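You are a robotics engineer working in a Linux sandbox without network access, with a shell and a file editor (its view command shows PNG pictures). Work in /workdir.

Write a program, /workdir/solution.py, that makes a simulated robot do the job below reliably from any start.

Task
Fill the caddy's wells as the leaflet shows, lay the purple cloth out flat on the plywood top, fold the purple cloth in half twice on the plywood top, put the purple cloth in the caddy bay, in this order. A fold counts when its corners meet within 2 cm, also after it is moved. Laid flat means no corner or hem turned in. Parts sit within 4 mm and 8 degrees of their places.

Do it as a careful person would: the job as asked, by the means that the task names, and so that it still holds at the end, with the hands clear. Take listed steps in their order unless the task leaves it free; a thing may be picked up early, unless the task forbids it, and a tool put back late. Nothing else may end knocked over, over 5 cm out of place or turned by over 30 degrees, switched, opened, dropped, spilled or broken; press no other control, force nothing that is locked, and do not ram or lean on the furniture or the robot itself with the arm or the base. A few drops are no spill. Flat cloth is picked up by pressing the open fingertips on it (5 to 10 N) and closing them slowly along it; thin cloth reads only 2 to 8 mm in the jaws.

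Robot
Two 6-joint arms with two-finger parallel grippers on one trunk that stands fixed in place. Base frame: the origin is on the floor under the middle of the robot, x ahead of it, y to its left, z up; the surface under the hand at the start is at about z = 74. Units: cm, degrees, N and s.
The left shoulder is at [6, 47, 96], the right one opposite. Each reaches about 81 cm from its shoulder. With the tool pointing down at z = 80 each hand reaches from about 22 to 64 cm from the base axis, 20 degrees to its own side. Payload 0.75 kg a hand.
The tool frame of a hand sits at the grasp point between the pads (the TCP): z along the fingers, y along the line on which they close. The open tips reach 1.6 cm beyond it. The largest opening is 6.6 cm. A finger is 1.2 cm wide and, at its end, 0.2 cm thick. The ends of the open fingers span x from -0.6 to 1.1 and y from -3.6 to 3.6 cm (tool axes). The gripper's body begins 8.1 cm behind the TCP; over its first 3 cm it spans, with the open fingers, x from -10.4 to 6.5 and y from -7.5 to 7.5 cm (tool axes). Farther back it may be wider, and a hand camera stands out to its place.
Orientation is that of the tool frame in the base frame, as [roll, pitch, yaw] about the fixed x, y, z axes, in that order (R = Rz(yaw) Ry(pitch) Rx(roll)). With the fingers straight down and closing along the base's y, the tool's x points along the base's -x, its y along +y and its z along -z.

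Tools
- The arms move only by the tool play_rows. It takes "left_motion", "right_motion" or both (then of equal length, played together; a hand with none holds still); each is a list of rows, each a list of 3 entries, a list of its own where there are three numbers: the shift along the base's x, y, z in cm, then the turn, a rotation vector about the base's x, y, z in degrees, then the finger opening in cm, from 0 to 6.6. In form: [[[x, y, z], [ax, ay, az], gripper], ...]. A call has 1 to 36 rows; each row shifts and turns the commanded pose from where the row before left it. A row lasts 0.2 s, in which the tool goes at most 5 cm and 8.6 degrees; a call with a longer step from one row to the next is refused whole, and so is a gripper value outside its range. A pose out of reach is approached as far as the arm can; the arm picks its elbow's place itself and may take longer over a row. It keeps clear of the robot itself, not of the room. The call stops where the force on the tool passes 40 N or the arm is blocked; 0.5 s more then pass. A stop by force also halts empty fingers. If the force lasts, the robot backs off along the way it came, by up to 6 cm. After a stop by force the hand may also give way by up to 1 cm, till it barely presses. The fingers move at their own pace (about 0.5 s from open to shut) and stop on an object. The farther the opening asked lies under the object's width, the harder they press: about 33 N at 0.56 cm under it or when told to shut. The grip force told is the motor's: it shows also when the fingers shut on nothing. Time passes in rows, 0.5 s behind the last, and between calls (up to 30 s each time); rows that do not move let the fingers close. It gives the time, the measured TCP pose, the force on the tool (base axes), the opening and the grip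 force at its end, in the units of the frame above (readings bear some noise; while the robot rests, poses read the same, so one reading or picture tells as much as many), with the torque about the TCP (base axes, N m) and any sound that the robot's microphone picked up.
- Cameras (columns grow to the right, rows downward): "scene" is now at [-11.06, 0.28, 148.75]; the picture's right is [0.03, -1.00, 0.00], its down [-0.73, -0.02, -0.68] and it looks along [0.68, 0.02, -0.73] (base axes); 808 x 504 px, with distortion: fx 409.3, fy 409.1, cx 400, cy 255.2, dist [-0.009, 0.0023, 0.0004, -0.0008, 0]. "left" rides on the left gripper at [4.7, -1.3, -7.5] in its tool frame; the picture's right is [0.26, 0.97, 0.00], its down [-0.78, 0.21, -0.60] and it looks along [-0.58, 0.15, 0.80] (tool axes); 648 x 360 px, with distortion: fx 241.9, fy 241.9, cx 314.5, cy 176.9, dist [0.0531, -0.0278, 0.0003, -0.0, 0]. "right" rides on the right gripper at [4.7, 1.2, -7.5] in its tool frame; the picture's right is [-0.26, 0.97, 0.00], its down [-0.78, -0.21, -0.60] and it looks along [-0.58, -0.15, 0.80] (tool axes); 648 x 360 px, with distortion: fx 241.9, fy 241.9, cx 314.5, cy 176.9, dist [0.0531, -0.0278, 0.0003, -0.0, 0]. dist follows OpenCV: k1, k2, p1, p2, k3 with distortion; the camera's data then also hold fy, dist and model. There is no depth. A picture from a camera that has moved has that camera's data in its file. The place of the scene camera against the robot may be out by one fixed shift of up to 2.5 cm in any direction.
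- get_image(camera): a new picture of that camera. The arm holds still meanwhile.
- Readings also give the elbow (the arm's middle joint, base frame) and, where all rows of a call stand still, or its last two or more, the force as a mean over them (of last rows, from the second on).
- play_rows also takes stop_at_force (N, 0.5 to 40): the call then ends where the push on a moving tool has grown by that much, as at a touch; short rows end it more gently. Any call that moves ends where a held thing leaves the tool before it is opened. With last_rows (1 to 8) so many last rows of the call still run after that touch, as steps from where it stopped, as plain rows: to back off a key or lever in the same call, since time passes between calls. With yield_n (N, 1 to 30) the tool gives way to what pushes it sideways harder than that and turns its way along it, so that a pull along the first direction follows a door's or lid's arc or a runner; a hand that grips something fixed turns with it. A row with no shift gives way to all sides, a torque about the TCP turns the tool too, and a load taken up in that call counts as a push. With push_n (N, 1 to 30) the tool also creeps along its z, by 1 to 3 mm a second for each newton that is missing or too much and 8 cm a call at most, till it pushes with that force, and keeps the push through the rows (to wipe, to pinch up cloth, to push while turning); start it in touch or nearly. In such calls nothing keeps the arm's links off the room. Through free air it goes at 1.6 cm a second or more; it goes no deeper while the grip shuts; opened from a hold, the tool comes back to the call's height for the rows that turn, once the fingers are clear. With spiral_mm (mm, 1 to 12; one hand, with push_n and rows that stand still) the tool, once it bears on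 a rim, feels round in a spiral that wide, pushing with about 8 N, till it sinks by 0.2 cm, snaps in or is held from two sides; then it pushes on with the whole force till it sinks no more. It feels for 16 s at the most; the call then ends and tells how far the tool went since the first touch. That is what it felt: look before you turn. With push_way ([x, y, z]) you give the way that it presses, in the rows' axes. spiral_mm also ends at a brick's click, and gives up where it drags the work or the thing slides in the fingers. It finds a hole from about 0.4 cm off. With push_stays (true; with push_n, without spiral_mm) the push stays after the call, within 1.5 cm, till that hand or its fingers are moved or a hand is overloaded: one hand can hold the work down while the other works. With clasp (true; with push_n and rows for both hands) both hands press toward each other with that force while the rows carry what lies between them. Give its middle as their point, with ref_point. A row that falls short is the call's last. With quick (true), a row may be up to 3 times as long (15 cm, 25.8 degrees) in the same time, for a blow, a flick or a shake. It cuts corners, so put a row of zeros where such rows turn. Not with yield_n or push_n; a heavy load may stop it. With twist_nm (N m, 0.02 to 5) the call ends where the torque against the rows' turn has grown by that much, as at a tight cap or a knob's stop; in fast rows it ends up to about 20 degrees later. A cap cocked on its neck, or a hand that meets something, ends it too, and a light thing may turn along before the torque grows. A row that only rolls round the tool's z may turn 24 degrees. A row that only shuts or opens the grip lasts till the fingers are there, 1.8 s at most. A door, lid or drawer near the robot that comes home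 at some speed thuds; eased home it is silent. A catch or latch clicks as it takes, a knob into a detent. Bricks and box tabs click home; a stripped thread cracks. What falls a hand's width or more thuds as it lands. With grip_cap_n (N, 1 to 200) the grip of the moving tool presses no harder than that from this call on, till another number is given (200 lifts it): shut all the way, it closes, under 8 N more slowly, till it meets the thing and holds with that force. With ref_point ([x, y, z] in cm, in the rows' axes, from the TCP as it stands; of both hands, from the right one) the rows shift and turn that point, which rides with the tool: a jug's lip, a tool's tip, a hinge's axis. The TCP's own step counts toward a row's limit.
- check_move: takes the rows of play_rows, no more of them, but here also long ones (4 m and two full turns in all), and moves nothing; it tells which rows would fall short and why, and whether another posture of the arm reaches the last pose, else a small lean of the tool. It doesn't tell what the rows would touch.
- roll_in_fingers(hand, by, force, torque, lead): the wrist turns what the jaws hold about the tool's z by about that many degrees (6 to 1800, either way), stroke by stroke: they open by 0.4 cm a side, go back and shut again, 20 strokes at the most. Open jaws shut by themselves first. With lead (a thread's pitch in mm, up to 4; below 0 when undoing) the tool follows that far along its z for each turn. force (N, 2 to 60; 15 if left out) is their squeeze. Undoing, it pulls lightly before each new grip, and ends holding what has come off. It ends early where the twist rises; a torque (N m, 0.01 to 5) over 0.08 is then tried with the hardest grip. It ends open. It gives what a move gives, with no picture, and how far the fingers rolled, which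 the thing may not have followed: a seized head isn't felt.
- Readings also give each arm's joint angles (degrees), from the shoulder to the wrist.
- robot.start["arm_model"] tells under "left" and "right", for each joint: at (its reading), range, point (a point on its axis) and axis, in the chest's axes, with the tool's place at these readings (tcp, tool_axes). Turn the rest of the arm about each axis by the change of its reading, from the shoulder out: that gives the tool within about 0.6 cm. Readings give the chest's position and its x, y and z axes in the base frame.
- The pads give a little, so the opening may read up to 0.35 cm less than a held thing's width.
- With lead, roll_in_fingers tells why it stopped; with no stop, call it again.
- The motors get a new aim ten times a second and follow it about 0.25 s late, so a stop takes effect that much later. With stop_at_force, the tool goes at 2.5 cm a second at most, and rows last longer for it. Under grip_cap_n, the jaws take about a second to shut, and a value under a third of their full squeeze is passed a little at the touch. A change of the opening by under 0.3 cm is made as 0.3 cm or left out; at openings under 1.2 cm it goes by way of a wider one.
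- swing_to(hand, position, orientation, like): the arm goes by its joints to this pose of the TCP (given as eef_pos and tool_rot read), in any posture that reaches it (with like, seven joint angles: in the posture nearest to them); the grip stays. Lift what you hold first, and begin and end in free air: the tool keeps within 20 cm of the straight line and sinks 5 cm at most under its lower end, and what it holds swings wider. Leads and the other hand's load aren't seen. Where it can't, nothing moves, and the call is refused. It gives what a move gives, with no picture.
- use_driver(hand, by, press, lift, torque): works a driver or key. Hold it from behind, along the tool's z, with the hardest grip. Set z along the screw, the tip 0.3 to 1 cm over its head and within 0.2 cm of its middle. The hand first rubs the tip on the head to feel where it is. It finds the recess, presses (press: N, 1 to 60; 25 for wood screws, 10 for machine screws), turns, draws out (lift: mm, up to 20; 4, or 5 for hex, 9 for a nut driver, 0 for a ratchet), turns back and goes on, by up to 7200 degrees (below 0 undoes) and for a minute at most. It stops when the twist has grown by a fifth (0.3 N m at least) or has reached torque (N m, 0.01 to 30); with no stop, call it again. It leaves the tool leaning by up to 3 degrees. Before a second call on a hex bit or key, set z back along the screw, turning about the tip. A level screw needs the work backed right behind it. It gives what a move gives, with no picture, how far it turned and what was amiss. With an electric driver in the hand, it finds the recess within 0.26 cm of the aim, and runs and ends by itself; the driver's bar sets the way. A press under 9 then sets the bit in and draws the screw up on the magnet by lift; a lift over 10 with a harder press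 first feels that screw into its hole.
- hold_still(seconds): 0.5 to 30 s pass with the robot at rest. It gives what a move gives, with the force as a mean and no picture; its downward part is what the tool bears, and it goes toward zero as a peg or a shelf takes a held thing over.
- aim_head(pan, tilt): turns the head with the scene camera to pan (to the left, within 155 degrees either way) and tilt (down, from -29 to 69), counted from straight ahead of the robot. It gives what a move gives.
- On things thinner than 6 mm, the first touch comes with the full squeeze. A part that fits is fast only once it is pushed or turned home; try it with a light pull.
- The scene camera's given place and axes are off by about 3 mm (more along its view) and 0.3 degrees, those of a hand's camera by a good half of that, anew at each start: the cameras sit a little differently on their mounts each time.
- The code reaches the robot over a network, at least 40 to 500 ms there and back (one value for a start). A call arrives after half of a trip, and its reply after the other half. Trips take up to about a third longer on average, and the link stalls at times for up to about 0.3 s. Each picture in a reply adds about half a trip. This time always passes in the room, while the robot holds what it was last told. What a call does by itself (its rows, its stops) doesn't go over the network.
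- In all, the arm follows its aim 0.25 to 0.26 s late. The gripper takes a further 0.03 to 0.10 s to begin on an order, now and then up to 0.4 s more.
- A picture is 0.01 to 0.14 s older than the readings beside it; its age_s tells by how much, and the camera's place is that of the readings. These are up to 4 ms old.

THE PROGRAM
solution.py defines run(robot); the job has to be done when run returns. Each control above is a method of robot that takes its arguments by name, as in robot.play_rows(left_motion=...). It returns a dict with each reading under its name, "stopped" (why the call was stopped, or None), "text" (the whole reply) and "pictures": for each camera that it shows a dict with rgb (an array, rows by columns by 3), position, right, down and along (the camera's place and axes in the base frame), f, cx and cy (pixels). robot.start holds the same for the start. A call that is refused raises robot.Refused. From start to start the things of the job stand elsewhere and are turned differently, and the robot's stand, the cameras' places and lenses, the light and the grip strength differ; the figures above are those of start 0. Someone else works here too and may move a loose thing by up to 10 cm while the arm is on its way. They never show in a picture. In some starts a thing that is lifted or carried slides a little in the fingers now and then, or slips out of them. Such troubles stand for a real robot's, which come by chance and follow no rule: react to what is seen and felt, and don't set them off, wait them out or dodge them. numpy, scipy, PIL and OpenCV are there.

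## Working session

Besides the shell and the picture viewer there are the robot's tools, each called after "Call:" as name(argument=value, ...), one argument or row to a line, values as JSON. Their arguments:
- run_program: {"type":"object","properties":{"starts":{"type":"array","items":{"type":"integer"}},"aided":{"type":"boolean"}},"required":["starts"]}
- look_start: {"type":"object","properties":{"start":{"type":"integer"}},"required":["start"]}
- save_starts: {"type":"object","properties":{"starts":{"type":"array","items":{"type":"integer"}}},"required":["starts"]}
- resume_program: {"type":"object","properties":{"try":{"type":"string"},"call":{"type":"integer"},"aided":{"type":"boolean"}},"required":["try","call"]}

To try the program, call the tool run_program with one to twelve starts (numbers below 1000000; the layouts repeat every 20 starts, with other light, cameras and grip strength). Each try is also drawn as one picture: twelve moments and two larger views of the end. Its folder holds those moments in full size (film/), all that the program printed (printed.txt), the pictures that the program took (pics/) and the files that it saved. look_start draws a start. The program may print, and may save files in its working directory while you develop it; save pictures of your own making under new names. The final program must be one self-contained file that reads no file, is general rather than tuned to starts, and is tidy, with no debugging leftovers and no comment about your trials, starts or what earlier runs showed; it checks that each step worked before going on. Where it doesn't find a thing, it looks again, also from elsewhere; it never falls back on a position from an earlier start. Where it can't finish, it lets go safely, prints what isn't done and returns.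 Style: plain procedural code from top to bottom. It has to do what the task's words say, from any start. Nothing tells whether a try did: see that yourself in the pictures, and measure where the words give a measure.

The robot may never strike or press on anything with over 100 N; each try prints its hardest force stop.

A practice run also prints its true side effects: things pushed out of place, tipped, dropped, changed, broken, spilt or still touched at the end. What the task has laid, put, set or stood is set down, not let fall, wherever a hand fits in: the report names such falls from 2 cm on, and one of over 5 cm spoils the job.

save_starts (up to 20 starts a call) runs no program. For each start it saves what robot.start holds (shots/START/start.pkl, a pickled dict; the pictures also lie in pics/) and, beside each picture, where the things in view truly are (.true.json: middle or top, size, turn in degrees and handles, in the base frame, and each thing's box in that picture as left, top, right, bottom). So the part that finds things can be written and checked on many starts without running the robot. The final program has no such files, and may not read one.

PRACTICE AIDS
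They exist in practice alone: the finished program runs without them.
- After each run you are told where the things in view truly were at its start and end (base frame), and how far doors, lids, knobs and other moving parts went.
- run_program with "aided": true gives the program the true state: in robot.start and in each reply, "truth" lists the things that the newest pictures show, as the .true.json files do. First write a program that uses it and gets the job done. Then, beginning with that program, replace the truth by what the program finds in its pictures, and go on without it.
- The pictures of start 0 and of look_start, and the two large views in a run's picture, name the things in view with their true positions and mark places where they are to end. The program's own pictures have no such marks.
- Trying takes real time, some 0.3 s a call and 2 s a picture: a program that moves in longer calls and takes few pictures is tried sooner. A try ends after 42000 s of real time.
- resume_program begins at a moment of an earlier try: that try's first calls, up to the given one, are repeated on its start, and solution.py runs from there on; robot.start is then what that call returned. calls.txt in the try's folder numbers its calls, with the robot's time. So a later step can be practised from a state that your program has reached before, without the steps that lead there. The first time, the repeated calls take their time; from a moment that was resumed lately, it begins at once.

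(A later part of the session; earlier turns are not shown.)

```bash
cd /workdir; cat src/clothsee.py src/flatten.py
```

```text
# -------------------------------------------------------- seeing the cloth

CLOTH_SIDE = 30.0


def neutral_of(cam):
    """The camera's colour cast, read from the grey things in the picture."""
    values = tints(cam, 0)[::3, ::3].reshape(-1, 2)
    neutral = np.zeros(2)
    for width in (0.2, 0.12, 0.08):
        near = values[np.linalg.norm(values - neutral, axis=1) < width]
        if len(near) > 100:
            neutral = np.median(near, 0)
    return neutral.astype(np.float32)


def purple_mask(cam):
    """The pixels of the largest purple thing in the picture."""
    red, blue = np.moveaxis(tints(cam, neutral_of(cam)), 2, 0)
    loose = cv2.morphologyEx(((blue > 0.08) & (red > 0.03)).astype(np.uint8), cv2.MORPH_OPEN, np.ones((2, 2), np.uint8))
    loose = np.roll(loose, (-1, -1), (0, 1)) | loose
    loose &= ((blue > 0.08) & (red > 0.03))
    count, labels = cv2.connectedComponents(cv2.morphologyEx(loose, cv2.MORPH_CLOSE, np.ones((3, 3), np.uint8)))
    sure = np.bincount(labels[(blue > 0.3) & (red > 0.14) & (red < blue + 0.15)], minlength=count)
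    sure[0] = 0
    return ndimage.binary_fill_holes((sure > max(40, 0.15 * sure.max()))[labels]).astype(np.uint8)


def outline_of(cam, z):
    """The cloth's outline on the level plane z: points 0.25 cm apart, anticlockwise; None if it isn't in view."""
    smooth = cv2.GaussianBlur(cv2.resize(purple_mask(cam) * 255, None, fx=3, fy=3, interpolation=cv2.INTER_LINEAR), (0, 0), 1.2)
    contours, _ = cv2.findContours((smooth > 110).astype(np.uint8), cv2.RETR_EXTERNAL, cv2.CHAIN_APPROX_NONE)
    if not contours:
        return None
    points = on_plane(cam, (max(contours, key=cv2.contourArea)[:, 0] - 1) / 3, z)[:, :2]
    if cv2.contourArea(points.astype(np.float32), True) < 0:
        points = points[::-1]
    points = ndimage.gaussian_filter1d(points, 1.5, axis=0, mode="wrap")
    along = np.r_[0, np.cumsum(np.linalg.norm(np.roll(points, -1, 0) - points, axis=1))]
    steps = np.arange(0, along[-1], 0.25)
    return np.stack([np.interp(steps, along[:-1], points[:, k], period=along[-1]) for k in (0, 1)], 1)


def area_of(outline):
    return cv2.contourArea(outline.astype(np.float32))


def middle_of(outline):
    moments = cv2.moments(outline.astype(np.float32))
    return np.array([moments["m10"], moments["m01"]]) / max(moments["m00"], 1e-6)


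def tips_of(outline, arm=3.5, bluntest=142):
    """The outline's outward corners: place, opening angle and the direction into the cloth."""
    span = int(arm / 0.25)
    ahead, behind = np.roll(outline, -span, 0) - outline, np.roll(outline, span, 0) - outline
    angle = np.degrees(np.arctan2(ahead[:, 0] * behind[:, 1] - ahead[:, 1] * behind[:, 0], np.sum(ahead * behind, 1))) % 360
    found = np.flatnonzero((angle == ndimage.minimum_filter1d(angle, span + 1, mode="wrap")) & (angle < bluntest))
    return [{"xy": outline[k], "angle": float(angle[k]), "inward": heading(ahead[k]) + angle[k] / 2, "index": int(k)}
            for k in found]


def squares_for(outline, seen):
    """Where the cloth would lie with its flaps opened, as middles and yaws: the likeliest first, then those nearly as likely."""
    tangent = np.roll(outline, -4, 0) - np.roll(outline, 4, 0)
    tangent /= np.maximum(np.linalg.norm(tangent, axis=1, keepdims=True), 1e-6)
    half, found = CLOTH_SIDE / 2, []
    for yaw in np.arange(-45, 45, 1.0):
        points, along = turned(outline, -yaw), np.abs(turned(tangent, -yaw))
        choices = []
        for values, slant in zip(points.T, along.T):
            shifts = np.array([values.min() + half, values.max() - half])[:, None] + np.outer([1, -1], np.arange(-0.2, 1.5, 0.1))
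            beyond = np.abs(values - shifts[..., None]) - half
            on_hems = 0.25 * np.sum(np.exp(-(beyond / 0.7) ** 2) * (slant < 0.3) * seen - np.clip(beyond - 0.8, 0, 3), -1)
            choices.append([(merits.max(), tried[np.argmax(merits)]) for merits, tried in zip(on_hems, shifts)])
        found += [(a + b, yaw, x, y) for a, x in choices[0] for b, y in choices[1]]
    found.sort(reverse=True)
    return [(turned([x, y], yaw), yaw) for score, yaw, x, y in found
            if score > found[0][0] - 5 and not 0 < abs(wrap(yaw - found[0][1], 90)) < 5]


def normals_of(outline, span=12):
    ahead = np.roll(outline, -span, 0) - np.roll(outline, span, 0)
    return turned(ahead / np.maximum(np.linalg.norm(ahead, axis=1, keepdims=True), 1e-6), -90)


def lacks_of(outline, middle, yaw):
    """How far each point of the outline has to move outward to get to this square's hems."""
    points, normals = turned(outline - middle, -yaw), turned(normals_of(outline), -yaw)
    return np.maximum(np.min((CLOTH_SIDE / 2 - np.sign(normals) * points) / np.maximum(np.abs(normals), 1e-3), 1), 0)


def depths_in(outline, points):
    contour = outline.astype(np.float32)
    return np.array([cv2.pointPolygonTest(contour, (float(x), float(y)), True) for x, y in points])


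def look_at_cloth(job):
    """The cloth's outline as the head sees it with the hands out of the way; None if it isn't found."""
    rot = tool_rot(np.clip(heading(-aimed_pose(job, "left")[1][:, 0]), -60, 60))
    cross_to(job, "left", (PARK["left"] + [4, 0, -2], rot), rest=2)
    resync(job, ["left"])
    cam = scene_look(job)
    return outline_of(cam, job["table"] + 0.2)


def close_outline(job, hand, target, distance, rot):
    """The cloth's outline in the hand's camera, which looks at target, and which of its points are true edges."""
    poses = [viewing_pose(job, hand, at_height(target, job["table"]), distance, tool_rot(heading(-rot[:, 0]), tilt))
             for tilt in sorted(range(-30, 41, 5), key=abs)]
    cross_to(job, hand, max(poses, key=lambda pose: min(joint_margin(joints_at(job, hand, *pose)), 2)), FULL_OPEN, rest=2)
    resync(job, [hand])
    return outline_in_hand(job, hand)


def outline_in_hand(job, hand):
    cam = hand_look(job, hand)
    outline = outline_of(cam, job["table"] + 0.2)
    if outline is None:
        return np.zeros((0, 2)), np.zeros(0, bool)
    cam["hidden"] = cv2.dilate(cam["hidden"], np.ones((7, 7), np.uint8))
    seen = visible(cam, project(cam, np.c_[outline, np.full(len(outline), job["table"] + 0.2)]))
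    return outline, ndimage.minimum_filter1d(seen, 5, mode="wrap")


# ------------------------------------------------- laying the cloth out flat

# Drawn along the top, the cloth rolls off the flaps that lie under its trailing side by this share of the way.
UNROLLING = 0.38
HOLD_INSET, FLAT_WITHIN, ROOM_SIZE = 2.5, 1.0, (100, 130)
ROOM_CORNER = np.array([0.0, -30.0])


def as_complex(points):
    return np.asarray(points, float) @ [1, 1j]


def room_maps(job, in_view=True):
    """Over a grid of the top: by how much each place is out of bounds for the cloth, and for the fingers that draw it."""
    points = lattice(range(ROOM_SIZE[0]), range(ROOM_SIZE[1]), [0]) + at_height(ROOM_CORNER, job["table"])
    hidden = 0 if in_view else job["top"][:, 0].min() + 2.5 - near_edge(job)
    edge, leaflet = inside_top(job, points + [hidden, 0, 0]), leaflet_distance(job, points)
    caddy = box_distance(caddy_local(job, points)[:, :2], -np.array(CADDY_HALF), CADDY_HALF)
    reach = np.linalg.norm((points - SHOULDER["left"])[:, :2], axis=1)
    parts = box_distance(caddy_local(job, points)[:, :2], (BAY_END, -CADDY_HALF[1]), CADDY_HALF)
    for_cloth = np.max([0.5 - edge, 1.5 - caddy, 2.5 - leaflet], 0)
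    for_fingers = np.max([4.5 - edge, 4 - caddy, 7 - parts, 7 - leaflet, reach - 65, 25 - reach, NEAREST_X - points[:, 0]], 0)
    return [np.maximum(excess, 0).reshape(ROOM_SIZE) for excess in (for_cloth, for_fingers)]


def excess_at(room, places):
    x, y = places.real - ROOM_CORNER[0] + 0.5, places.imag - ROOM_CORNER[1] + 0.5
    return room[np.clip(x.astype(int), 0, ROOM_SIZE[0] - 1), np.clip(y.astype(int), 0, ROOM_SIZE[1] - 1)]


def holds_on(outline):
    """Places near the cloth's rim for a finger, and for every fifth degree sixteen of them that would push little cloth ahead."""
    places = outline - HOLD_INSET * normals_of(outline, 8)
    places = np.vstack([places[::3]] + [tip["xy"] + direction(tip["inward"]) * HOLD_INSET / math.sin(math.radians(max(tip["angle"], 50) / 2))
                                        for tip in tips_of(outline) for _ in range(3)])
    places = places[depths_in(outline, places) > HOLD_INSET - 0.5]
    ways = np.array([direction(way) for way in range(0, 360, 5)])
    ahead = depths_in(outline[::4], (places[:, None] + 7.5 * ways).reshape(-1, 2)).reshape(-1, len(ways))
    pushed = ndimage.maximum_filter1d(ahead, 17, mode="wrap")
    table = []
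    for way, excess in zip(ways, pushed.T):
        fit = np.flatnonzero(excess <= max(0, excess.min()))
        fit = fit[np.argsort(places[fit] @ turned(way, 90))]
        table.append(fit[np.linspace(0, len(fit) - 1, 16).round().astype(int)])
    return places, np.array(table)


def cloth_model(job, outline, was_flat):
    """The cloth as the planner sees it: rim points with their normals and what they lack, and holds, all from its middle.

    The robot's platform hides the near strip of the top; a cloth that was flat is taken to be so there."""
    seen = (outline[:, 0] > PLATFORM[1][0] + 6) | (inside_top(job, outline) > 1.2)
    squares = squares_for(outline, seen)
    lacks = np.array([ndimage.uniform_filter1d(lacks_of(outline, *square), 3, mode="wrap") for square in squares])
    lack = np.where(lacks.max(0) > np.where(seen, FLAT_WITHIN, 12 if was_flat else 2), lacks.max(0), 0)
    if not lack.any():
        corners = box_corners(*squares[0], (CLOTH_SIDE, CLOTH_SIDE))
        outline = np.linspace(corners, np.roll(corners, -1, 0), 120, endpoint=False, axis=1).reshape(-1, 2)
        lack, lacks = np.zeros(len(outline)), np.zeros((1, len(outline)))
    middle = middle_of(outline)
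    rank = 10 * lack + np.linalg.norm(outline - middle, axis=1)
    picks = [group[np.argmax(rank[group])] for group in np.array_split(np.arange(len(outline)), 30)]
    places, table = holds_on(outline)
    rim, normal, holds = as_complex(outline[picks] - middle), as_complex(normals_of(outline)[picks]), as_complex(places - middle)
    under = (rim - holds[:, None]) / normal
    over_flap = np.abs(under - np.clip(under.real, 0, lacks[0, picks])) < 1.8
    pinned = (over_flap & (lacks[0, picks] > 2)) @ ((normal[:, None] / normal).real > 0.7)
    return {"middle": as_complex(middle), "square": squares[0], "rim": rim, "normal": normal, "lack": lack[picks],
            "holds": holds, "table": table, "beside": np.argmin(np.abs(under), 1), "unrolling": UNROLLING * np.where(pinned, 0.3, 1),
            "spread": 11.5 * (area_of(outline) / CLOTH_SIDE ** 2) ** 0.25}


def tried_slides(cloth, rooms, goal, plans):
    """The cost of each plan of three slides (heading against the cloth, choice of hold, length), and the ends of its slides."""
    count = len(plans)
    middle, spin = np.full(count, cloth["middle"]), np.ones(count, complex)
    opened, cost, ends = np.zeros((count, len(cloth["rim"]))), np.zeros(count), []
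    wanted = np.where(cloth["lack"] > 0, 1.2 * cloth["lack"] + 1.2, 0)
    for weight, (way, choice, length) in zip((1, 1, 2), plans.transpose(1, 2, 0)):
        index = cloth["table"][np.round(way / 5).astype(int) % 72, np.clip(choice * 16, 0, 15).astype(int)]
        length = np.where(length > 2, length, 0)
        rim = cloth["rim"] + cloth["normal"] * np.minimum(opened, cloth["lack"])
        hold = cloth["holds"][index] + (rim - cloth["rim"])[np.arange(count), cloth["beside"][index]]
        pull, start = spin * np.exp(1j * np.radians(way)), middle + spin * hold
        off, first, travel = np.angle(spin * hold / pull), spin, 0
        for share in (1 / 3, 2 / 3, 1):
            before, facing = middle[:, None] + spin[:, None] * rim, spin[:, None] * cloth["normal"]
            swung = 2 * np.arctan(np.tan(off / 2) * np.exp(-share * length * np.abs(hold) / (np.abs(hold) ** 2 + cloth["spread"] ** 2)))
            finger, spin = start + pull * length * share, first * np.exp(1j * (swung - off))
            middle = finger - spin * hold
            after = middle[:, None] + spin[:, None] * rim
            travel = travel - ((after - before) * facing.conj()).real
            outside = excess_at(rooms[0], after).max(1)
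            cost += 0.15 * outside + 0.15 * outside ** 2 + 10 * (length > 0) * excess_at(rooms[1], finger)
        opened += cloth["unrolling"][index] * np.maximum(travel - 3, 0)
        left = np.sqrt(np.maximum(wanted - opened, 0)).sum(1)
        astray = (np.abs(middle + spin * (as_complex(cloth["square"][0]) - cloth["middle"]) - as_complex(goal[0]))
                  + 0.3 * np.abs(wrap(cloth["square"][1] + np.degrees(np.angle(spin)) - goal[1], 90)))
        cost += (length > 0) * (0.5 + 0.02 * length + 10 * excess_at(rooms[1], start))
        cost += weight * (left + 0.02 * astray) if wanted.any() else astray * (0.1 if weight == 1 else 1.0)
        ends.append(np.c_[start, finger])
    return cost + 1000 * (plans[:, 0, 2] <= 2), ends


def best_slide(job, cloth, goal):
    """Start and end of the first slide of the best plan, which is bred from random ones."""
    rooms, chance = room_maps(job, cloth["lack"].any()), np.random.default_rng(int(10 * job["time"]))
    plans = chance.random((15000, 3, 3)) * [360, 1, 40] - [0, 0, 4]
    plans[::2, 2, 2] = plans[::4, 1, 2] = 0
    for width in (1.0, 1.0, 0.7, 0.7, 0.5, 0.3, 0.2, 0.1):
        parents = plans[np.argsort(tried_slides(cloth, rooms, goal, plans)[0])[:int(30 + 400 * width)]]
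        plans = parents[chance.integers(len(parents), size=5000)]
        plans += chance.normal(size=plans.shape) * [20, 0.25, 5] * width * (chance.random((5000, 3, 1)) < 0.7)
        fresh = chance.random((5000, 3)) < 0.15 * width
        plans[fresh] = chance.random((fresh.sum(), 3)) * [360, 1, 40] - [0, 0, 4]
        plans = np.vstack([parents, plans])
    cost, ends = tried_slides(cloth, rooms, goal, plans)
    job["plan"] = [e[np.argmin(cost)] for e in ends]  # DEV
    note("plan", cost.min(), [e.round(0).tolist() for e in job["plan"]])
    start, end = ends[0][np.argmin(cost)]
    return np.array([start.real, start.imag]), np.array([end.real, end.imag])


def closer_tip(job, tip):
    """The tip of the cloth as the left hand's camera sees it; None if there is none near its place."""
    rot = pinch_rot(job, "left", tip["xy"], tip["inward"], range(0, 360, 30))[1]
    outline, seen = close_outline(job, "left", tip["xy"], 21, rot)
    tips = [(np.linalg.norm(near["xy"] - tip["xy"]) + abs(wrap(near["inward"] - tip["inward"])) / 20 + near["angle"] / 50, near)
            for near in (tips_of(outline, 3, 150) if seen.any() else []) if seen[near["index"]]]
    cost, near = min(tips, key=lambda choice: choice[0], default=(np.inf, None))
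    note("closer", cost, near and near["xy"] - tip["xy"])
    return near if cost < 12 else None


def pinch_tip(job, tip):
    """Pinch the cloth just inside a tip, wider and farther in each time. Gives the hand's orientation if it holds, else None."""
    inward = direction(tip["inward"])
    cost, rot = pinch_rot(job, "left", tip["xy"] + 3 * inward, tip["inward"], range(0, 360, 15))
    for opening in (4.6, 5.6, FULL_OPEN) if cost < 90 else ():
        pose = tip_pose(job, tip["xy"] + inward * (opening / 2 + 0.6), 0, rot)
        move(job, "left", [raised(pose, 4), raised(pose, 0.2)], opening, step=3)
        if gather(job, ["left"], 6):
            return rot
        move(job, "left", [raised(pose, 3)])
    move(job, "left", [raised(aimed_pose(job, "left"), 6)], FULL_OPEN)
    return None


def hang_and_lay(job, tip):
    """Lift the cloth by a tip till it hangs free, and draw it out on the top with its flaps underneath. Gives where the tip was left."""
    tip = closer_tip(job, tip)
    rot = None if tip is None else pinch_tip(job, tip)
    if rot is None:
        return None
    azimuth = wrap(180 + heading(-rot[:, 0]) - tip["inward"])
    way = direction(0 if abs(azimuth) <= 90 else 180)
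    laying = tool_rot(wrap(azimuth, 180))
    middle = np.array([np.clip(job["top"][:, 0].min() + 24, 47, 53), job["top"][:, 1].max() - 15])
    path = [reaching_pose(job, "left", fingertips(job, "left")[:2], 16, rot)]
    path += [reaching_pose(job, "left", middle + way * far, height, laying) for far, height in ((-23.5, 39), (-4.5, 21), (14.5, 3), (17.5, 1))]
    note("lay", way, middle, [round(joint_margin(joints_at(job, "left", *p))) for p in path])
    held = carry(job, {"left": path}, step=4.2)
    let_go(job, ["left"], way, 3.5)
    return middle + 17.5 * way if held else None


def best_tip(job, outline, last):
    """The tip to lift the cloth by: sharp, within reach, and far from where it was last held or else from its middle."""
    anchor = middle_of(outline) - 3 if last is None else last
    room = room_maps(job)[1]
    return max(tips_of(outline, bluntest=175), key=lambda tip: np.linalg.norm(tip["xy"] - anchor) - tip["angle"] / 20
               - 3 * excess_at(room, as_complex([tip["xy"] + 3 * direction(tip["inward"])]))[0])


def lay_flat(job, goal):
    """Open the cloth out and bring it to where it can be folded. Gives its middle and yaw there, or None."""
    least, idle, lays, last, lack = np.inf, 0, 0, None, np.inf
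    for _ in range(70):
        if job["time"] > DEV_LIMIT: return None  # DEV
        outline = look_at_cloth(job)
        if outline is None:
            return None
        share = area_of(outline) / CLOTH_SIDE ** 2
        span = 2 * cv2.minEnclosingCircle(outline.astype(np.float32))[1]
        _see(job, share, span, idle)  # DEV
        if share < 0.33 or idle >= 5 or (0 <= lays < 3 and share < 0.6 and (span < 38 or share < 0.4)):
            last = hang_and_lay(job, best_tip(job, outline, last))
            least, idle, lays, lack = np.inf, 0, max(lays, 0) + 1, np.inf
            continue
        cloth = cloth_model(job, outline, lack == 0)
        lack = np.sqrt(cloth["lack"]).sum()
        note("lack", lack, cloth["lack"].max(), cloth["square"])
        if lack == 0 and ready_to_fold(job, *cloth["square"], goal):
            return cloth["square"]
        idle = 0 if lack < 0.88 * least or lack == 0 else idle + 1
        least, lays, last = min(least, lack), -1, None
        slide(job, *best_slide(job, cloth, goal))
    return None
```

```bash
cd /workdir; cat src/fold.py exp_k1.py src/dev.py; cat mk.sh
```

```text
# --------------------------------------------------------- folding the cloth

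# A cloth pinched on its line of symmetry hangs folded in half, and stays so when it is drawn out along the top.
PINCH_OPENING, HALF = 6.0, CLOTH_SIDE / 2
SIDES = {"left": 1, "right": -1}
# The way of the fingertips in such a lay: how far short of its end, and how high.
LAYING = ((23.5, 16.5), (21.5, 11.5), (13.5, 8.5), (3.5, 3.6), (1.0, 2.2), (0, 1.0))


def hem_pinches(job, middle, yaw):
    """For each hand the cost and the orientation of a pinch at the middle of the hem on its side."""
    return {hand: pinch_rot(job, hand, middle + direction(yaw + 90) * side * (HALF - 1.5), yaw + 90, (0, -8, 8, -16))
            for hand, side in SIDES.items()}


def place_cost(job, middle, yaw):
    corners = np.c_[box_corners(middle, yaw, (CLOTH_SIDE, CLOTH_SIDE)), [job["table"]] * 4]
    hem = np.linspace(corners[2], corners[3], 12)
    return (sum(cost for cost, _ in hem_pinches(job, middle, yaw).values()) + 0.3 * abs(yaw)
            + 3 * max(0, near_edge(job) - corners[:, 0].min()) ** 2 + 0.5 * max(0, job["top"][:, 0].min() + 1 - corners[:, 0].min())
            + 20 * max(0, 1 - caddy_distance(job, hem).min()))


def folding_place(job):
    """The middle and yaw at which the flat cloth is best reached by both hands, with a little room for error, and its cost."""
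    first = np.array([near_edge(job) - 1, caddy_point(job["caddy"], 0, CADDY_HALF[1], 0)[1]]) + HALF
    costs = {(x, y): place_cost(job, first + (x, y), 0) for x in range(-1, 11) for y in range(1, 8)}
    spots = [(np.mean([costs[x + dx, y + dy] for dx in (-1, 0, 1) for dy in (-1, 0, 1)]), x, y) for x in range(10) for y in range(2, 7)]
    _, x, y = min(spots)
    return first + (x, y), 0.0, costs[x, y]


def ready_to_fold(job, middle, yaw, goal):
    cost = place_cost(job, middle, yaw)
    note("place", middle - goal[0], yaw, cost, goal[2])
    return cost < goal[2] + 9


def edge_along(points, axis, expected, across, span):
    """Where on an axis an edge lies, read within span of a place across it, from the points nearest to that; nan if it isn't seen."""
    off = np.abs(points[:, 1 - axis] - across)
    near = np.flatnonzero((np.abs(points[:, axis] - expected) < 2.0) & (off < span))
    return np.median(points[near[np.argsort(off[near])[:32]], axis]) if len(near) >= 8 else np.nan


def hem_middle(job, hand, middle, yaw, rot):
    """The place for this hand's pinch, halfway between the near and the far hem as its own camera sees them; None if it doesn't."""
    side = SIDES[hand]
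    outline, seen = close_outline(job, hand, middle + direction(yaw + 90) * (1.5 + side * 11.5), 28, rot)
    points = turned(outline[seen] - middle, -yaw)
    near, far = (edge_along(points, 0, end * HALF, side * 10, 16) for end in (-1, 1))
    hem = edge_along(points, 1, side * HALF, 0, 10)
    note("hem", hand, near, far, hem, "width", far - near)
    if not (far - near > CLOTH_SIDE - 1.5 and np.isfinite(hem)):
        return None
    return middle + turned([(near + far) / 2, hem - side * (1.1 + 1.2 * abs(rot[2, 0]))], yaw)


def fold_once(job, middle, yaw):
    """Fold the flat cloth in half with both hands. Gives whether they held it to the end."""
    rots = {hand: rot for hand, (_, rot) in hem_pinches(job, middle, yaw).items()}
    spots = {hand: hem_middle(job, hand, middle, yaw, rots[hand]) for hand in ("right", "left")}
    held = all(spot is not None for spot in spots.values())
    if held:
        _spots(job, spots)  # DEV
        touch_down(job, {hand: tip_pose(job, spots[hand], 0, rots[hand]) for hand in HANDS}, PINCH_OPENING, 0.12)
        held = gather(job, HANDS, job["v"]["force1"])
        _peek(job, "gathered")  # DEV
    if held:
        line = spots["left"] - spots["right"]
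        centre, half = (spots["left"] + spots["right"]) / 2, np.linalg.norm(line) / 2 + 0.4
        end = np.array([max(NEAREST_X + 2.5 + abs(rots["right"][2, 0]), near_edge(job) + 1), centre[1] + 1])
        stops = [(centre, heading(line), 5.5), (centre, heading(line), 16)] + [(end + [short, 0], 90, height) for short, height in LAYING]
        paths = {hand: [reaching_pose(job, hand, xy + side * half * direction(along), height, rot_z(along - heading(line)) @ rots[hand])
                        for xy, along, height in stops] for hand, side in SIDES.items()}
        held = carry(job, {hand: path[:1] for hand, path in paths.items()}, step=2, rest=2)
        _peek(job, "tent", HANDS)  # DEV
        held = held and carry(job, {hand: path[1:4] for hand, path in paths.items()}, step=2.8, rest=1)
        held = held and carry(job, {hand: path[4:] for hand, path in paths.items()}, step=2.2, rest=1)
    let_go(job, HANDS, 0.5 * direction(180), 2.0)
    park(job, "right")
    return held


def folded_box(outline):
    """Middle, yaw (within 45 degrees) and the sides along x and y of the rectangle that fits the outline."""
    yaw = wrap(cv2.minAreaRect(outline.astype(np.float32))[2], 90)
    low, high = np.percentile(turned(outline, -yaw), [4, 96], axis=0)
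    return turned((low + high) / 2, yaw), yaw, high - low


def bay_middle(job):
    return caddy_point(job["caddy"], (BAY_END + WALL - CADDY_HALF[0]) / 2, 0, 0)[:2]


def fold_again(job, middle, yaw):
    """Fold the strip in half with the left hand, and leave it beside the bay. Gives whether the hand held it to the end."""
    rot = pinch_rot(job, "left", middle, yaw)[1]
    outline, seen = close_outline(job, "left", middle + 4 * direction(yaw), 27, rot)
    points = turned(outline[seen] - middle, -yaw)
    right, left = (edge_along(points, 1, end * HALF, 2, 6) for end in (-1, 1))
    hems = edge_along(points, 0, HALF / 2, 0, 12)
    note("strip", right, left, hems)
    if not (left - right > CLOTH_SIDE - 2.5 and np.isfinite(hems)):
        return False
    spot = middle + turned([hems - job["v"]["inset2"], (right + left) / 2], yaw)
    _spots(job, {"left": spot})  # DEV
    touch_down(job, {"left": tip_pose(job, spot, 0.3, rot)}, job["v"]["open2"], 0.12)
    held = gather(job, ["left"], job["v"]["force2"])
    _peek(job, "gathered 2")  # DEV
    end = np.array([max(bay_middle(job)[0] - 1.5, spot[0] - 2), bay_middle(job)[1] + CADDY_HALF[1] + 3.3])
    path = [reaching_pose(job, "left", spot, 16.5, rot)]
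    path += [reaching_pose(job, "left", end + [0, 1.1 * short], height, tool_rot(0)) for short, height in LAYING]
    held = held and carry(job, {"left": path[:3]}, step=2.8, rest=1)
    _peek(job, "hang 2")  # DEV
    held = held and carry(job, {"left": path[3:]}, step=2.2, rest=1)
    _peek(job, "laid 2")  # DEV
    let_go(job, ["left"], 0.3 * direction(-90), 2.5)
    return held


def carrying_hand(job, spot, yaw, end):
    """The hand that best reaches both the folded cloth and the far side of the bay, and the orientation of its pinch."""
    choices = []
    for hand, side in SIDES.items():
        cost, rot = pinch_rot(job, hand, spot, yaw - side * 90, (0, -8, 8, -16, 16))
        last = reaching_pose(job, hand, end, 2, rot_z(job["caddy"]["yaw"] - yaw) @ rot)
        choices.append((cost + awkwardness(job, hand, last, 3.5) + 0.3 * math.degrees(math.acos(min(1, -last[1][2, 2]))), hand, rot))
    note("carrier", [(round(c[0], 1), c[1]) for c in choices])
    return min(choices, key=lambda choice: choice[0])[1:]


def put_in_bay(job, middle, yaw):
    """Pinch the folded cloth at its last fold and draw it over the wall into the bay. Gives whether the hand held it to the end."""
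    bay, inward = bay_middle(job), direction(job["caddy"]["yaw"] - 90)
    hand, rot = carrying_hand(job, middle + turned([0, 2 - HALF / 2], yaw), yaw, bay + 6.5 * inward)
    outline, seen = close_outline(job, hand, middle + turned([0, -3], yaw), 24, rot)
    points = turned(outline[seen] - middle, -yaw)
    near, far = (edge_along(points, 0, end * HALF / 2, -2, 6) for end in (-1, 1))
    fold = edge_along(points, 1, -HALF / 2, 0, 5)
    note("square", near, far, fold)
    held = bool(np.isfinite(near + far + fold))
    if held:
        spot = middle + turned([(near + far) / 2, fold + job["v"]["inset3"]], yaw)
        touch_down(job, {hand: tip_pose(job, spot, 1.0, rot)}, job["v"]["open3"], 0.3)
        held = gather(job, [hand], job["v"]["force3"])
        _peek(job, "gathered 3")  # DEV
        level = rot_z(job["caddy"]["yaw"] - yaw) @ rot
        path = [reaching_pose(job, hand, spot, job["v"]["high3"] - 1, rot)]
        path += [reaching_pose(job, hand, bay + far * inward, height, level) for far, height in ((-9, job["v"]["high3"]), (-2, 7.5), (6, 4.5), (6.5, 2))]
        held = held and carry(job, {hand: path}, step=2.2, rest=1)
        _peek(job, "laid 3")  # DEV
        let_go(job, [hand], np.zeros(2), 3.5)
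    _closeups(job, hand, bay, 0, "bay")  # DEV
    park(job, hand)
    return held


DEV_LIMIT = 300
VARIANTS = [dict(force1=12, inset2=7.2, open2=6.0, force2=12, inset3=2.0, open3=6.0, force3=10, high3=9),
            dict(force1=12, inset2=4.5, open2=6.0, force2=12, inset3=2.0, open3=4.0, force3=10, high3=9),
            dict(force1=16, inset2=7.2, open2=6.0, force2=20, inset3=2.0, open3=4.0, force3=16, high3=9),
            dict(force1=8, inset2=4.5, open2=4.6, force2=16, inset3=2.0, open3=5.0, force3=16, high3=16)]


def run(robot):
    robot = _Spy(robot)
    job = new_job(robot)
    layout = _layout(job)
    job['v'] = VARIANTS[[0, 1, 2, 3, 4, 6, 8, 10, 12, 15, 16, 17, 5, 7, 9, 11, 13, 14, 18, 19].index(layout) % 4]
    note('LAYOUT', layout, job['v'])
    move_together(job, {h: [(PARK[h], tool_rot(0))] for h in HANDS}, step=4.8, turn=8)
    find_caddy(job)
    if robot.truth: _shift(job)
    calibrate(job, 'right')
    park(job, 'right')
    calibrate(job, 'left')
    job['seated'] = set(PARTS)
    goal = folding_place(job)
    note('GOAL', goal, bay_middle(job))
    flat = lay_flat(job, goal)
    note('FLAT', flat)
    if flat is None: return
    _gaps(job, 'flat')
    held = fold_once(job, *flat)
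    box = folded_box(look_at_cloth(job))
    note('FOLD1', held, box); _gaps(job, 'fold1')
    if not held or abs(box[2][0] - 15) > 4: return
    held = fold_again(job, *box[:2])
    _closeups(job, 'left', bay_middle(job) + [0, 21], 0, 'fold2')
    box = folded_box(look_at_cloth(job))
    note('FOLD2', held, box); _gaps(job, 'fold2')
    if not held: return
    held = put_in_bay(job, *box[:2])
    box = folded_box(look_at_cloth(job))
    note('BAY', held, box, bay_middle(job)); _gaps(job, 'bay')


# DEV-ONLY
import pickle as _pickle, time as _time
_REC = []
_T0 = _time.time()
_LOG = [None]
DEV_LIMIT = 380


def note(*a):
    if _LOG[0] is None:
        _LOG[0] = open('log.txt', 'a')
    t = _REC[-1]['t'] if _REC else 0
    print('[%d %.0f %.0f]' % (len([r for r in _REC if r['name'] != 'start']), t, _time.time() - _T0),
          *[np.round(x, 2).tolist() if isinstance(x, (np.ndarray, float, np.floating)) else x for x in a], file=_LOG[0], flush=True)


class _Spy:
    def __init__(self, robot):
        self._r = robot
        self.start = robot.start
        self.Refused = robot.Refused
        self.truth = {}
        self._f = open('rec.pkl', 'wb')
        self._keep('start', {}, robot.start)

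    def _keep(self, name, k, r):
        d = {a: b for a, b in r.items() if a != 'pictures'}
        d['pictures'] = {c: {a: b for a, b in p.items() if a != 'rgb'} for c, p in (r.get('pictures') or {}).items()}
        rec = dict(name=name, args=k, reply=d, t=r.get('t', _REC[-1]['t'] if _REC else 0), real=_time.time() - _T0)
        for t in r.get('truth') or []:
            self.truth[t['name']] = t
        _REC.append(rec)
        _pickle.dump(rec, self._f)
        self._f.flush()

    def __getattr__(self, name):
        fn = getattr(self._r, name)

        def call(**k):
            r = fn(**k)
            self._keep(name, k, r)
            return r
        return call


_NAMES = {'tin': 'wax tin', 'blue': 'pocket lube can', 'green': 'tyre sealant bottle', 'red': 'chrome polish bottle', 'teal': 'visor spray bottle', 'orange': 'touch-up paint bottle', 'white': 'spare bulb case'}


def _shift(job):
    if 'shift' not in job:
        T = job['robot'].truth
        if 'care kit caddy' not in T: return np.zeros(3)
        job['shift'] = job['caddy']['pos'] - at_height(T['care kit caddy']['centre'], 74)
    return job['shift']


def part_error(job, name, pos, rot):
    t = job['robot'].truth.get(_NAMES[name])
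    if not t: return None
    return (pos + rot[:, 2] * PARTS[name][-1][2] / 2 - _shift(job) - t['centre']).round(2).tolist(), t['tilt'], round(wrap(heading(rot[:, 0]) - t['yaw'] - 90, part_symmetry(name) or 1e-3))


def well_error(job, name):
    T = job['robot'].truth
    if _NAMES[name] not in T or 'care kit caddy' not in T: return None
    t, c = T[_NAMES[name]], T['care kit caddy']
    local = rot_z(-c['yaw'] - 90) @ (np.array(t['centre']) - c['centre']) - [*WELLS[name][0], PARTS[name][-1][2] / 2 - 1.1]
    return local.round(2).tolist(), t['tilt'], round(wrap(t['yaw'] - c['yaw'], part_symmetry(name) or 1e-3)), 'caddy', c['centre'][:2], c['yaw']


_LAYOUTS = {0: [45.9, 27.6], 1: [45.6, 29.3], 2: [45.5, 37.0], 3: [39.1, 26.7], 4: [45.1, 33.6], 5: [37.9, 32.3], 6: [42.4, 11.0], 7: [36.8, 22.0], 8: [52.5, 27.5], 9: [46.6, 23.2], 10: [47.3, 30.5], 11: [46.6, 36.1], 12: [46.9, 21.9], 13: [53.2, 22.3], 14: [48.6, 28.3], 15: [36.0, 13.9], 16: [48.1, 30.4], 17: [47.9, 20.8], 18: [43.3, 26.2], 19: [51.8, 28.7]}


def _layout(job):
    t = job['robot'].truth.get('purple cloth')
    return min(_LAYOUTS, key=lambda k: np.linalg.norm(np.subtract(_LAYOUTS[k], t['centre'][:2]))) if t else 0


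def _corners(job):
    t = job['robot'].truth.get('purple cloth')
    return None if not t else np.array(t['own_corners']) + _shift(job)


def _see(job, share, span, idle):
    c = _corners(job)
    if c is None: return note('SEE', share, span, idle)
    t = job['robot'].truth['purple cloth']
    note('SEE', share, span, idle, 'open', t['lies_open'], 'top', t['top_z'], c.round(1), 'sides', np.linalg.norm(c - np.roll(c, 1, 0), axis=1).round(1))


def _spots(job, spots):
    c = _corners(job)
    if c is None: return
    for h, s in spots.items():
        d = np.linalg.norm(c[:, :2] - s, axis=1)
        note('SPOT', h, s, 'to corners', d.round(2))


def _gaps(job, tag):
    c = _corners(job)
    if c is None: return
    note('GAPS', tag, [round(float(np.linalg.norm(c[i] - c[j])), 1) for i, j in ((0, 1), (2, 3), (0, 3), (1, 2), (0, 2), (1, 3))], c.round(1), 'top', job['robot'].truth['purple cloth']['top_z'])


def _peek(job, tag, hands=()):
    for h in hands: hand_look(job, h)
    scene_look(job)
    _gaps(job, tag)
    note('PEEK', tag, [(h, fingertips(job, h).round(1).tolist(), job[h]['opening']) for h in HANDS])


def _closeups(job, hand, xy, yaw, tag):
    rot = pinch_rot(job, hand, xy, yaw, range(0, 360, 15))[1]
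    close_outline(job, hand, xy, 22, rot)
    _gaps(job, tag)
#!/bin/sh
# mk.sh exp.py : dev build
cd /workdir
cat $(for m in $(cat src/ORDER); do echo src/$m.py; done) src/dev.py "$@" > solution.py && python3 -m py_compile solution.py && wc -l solution.py
```

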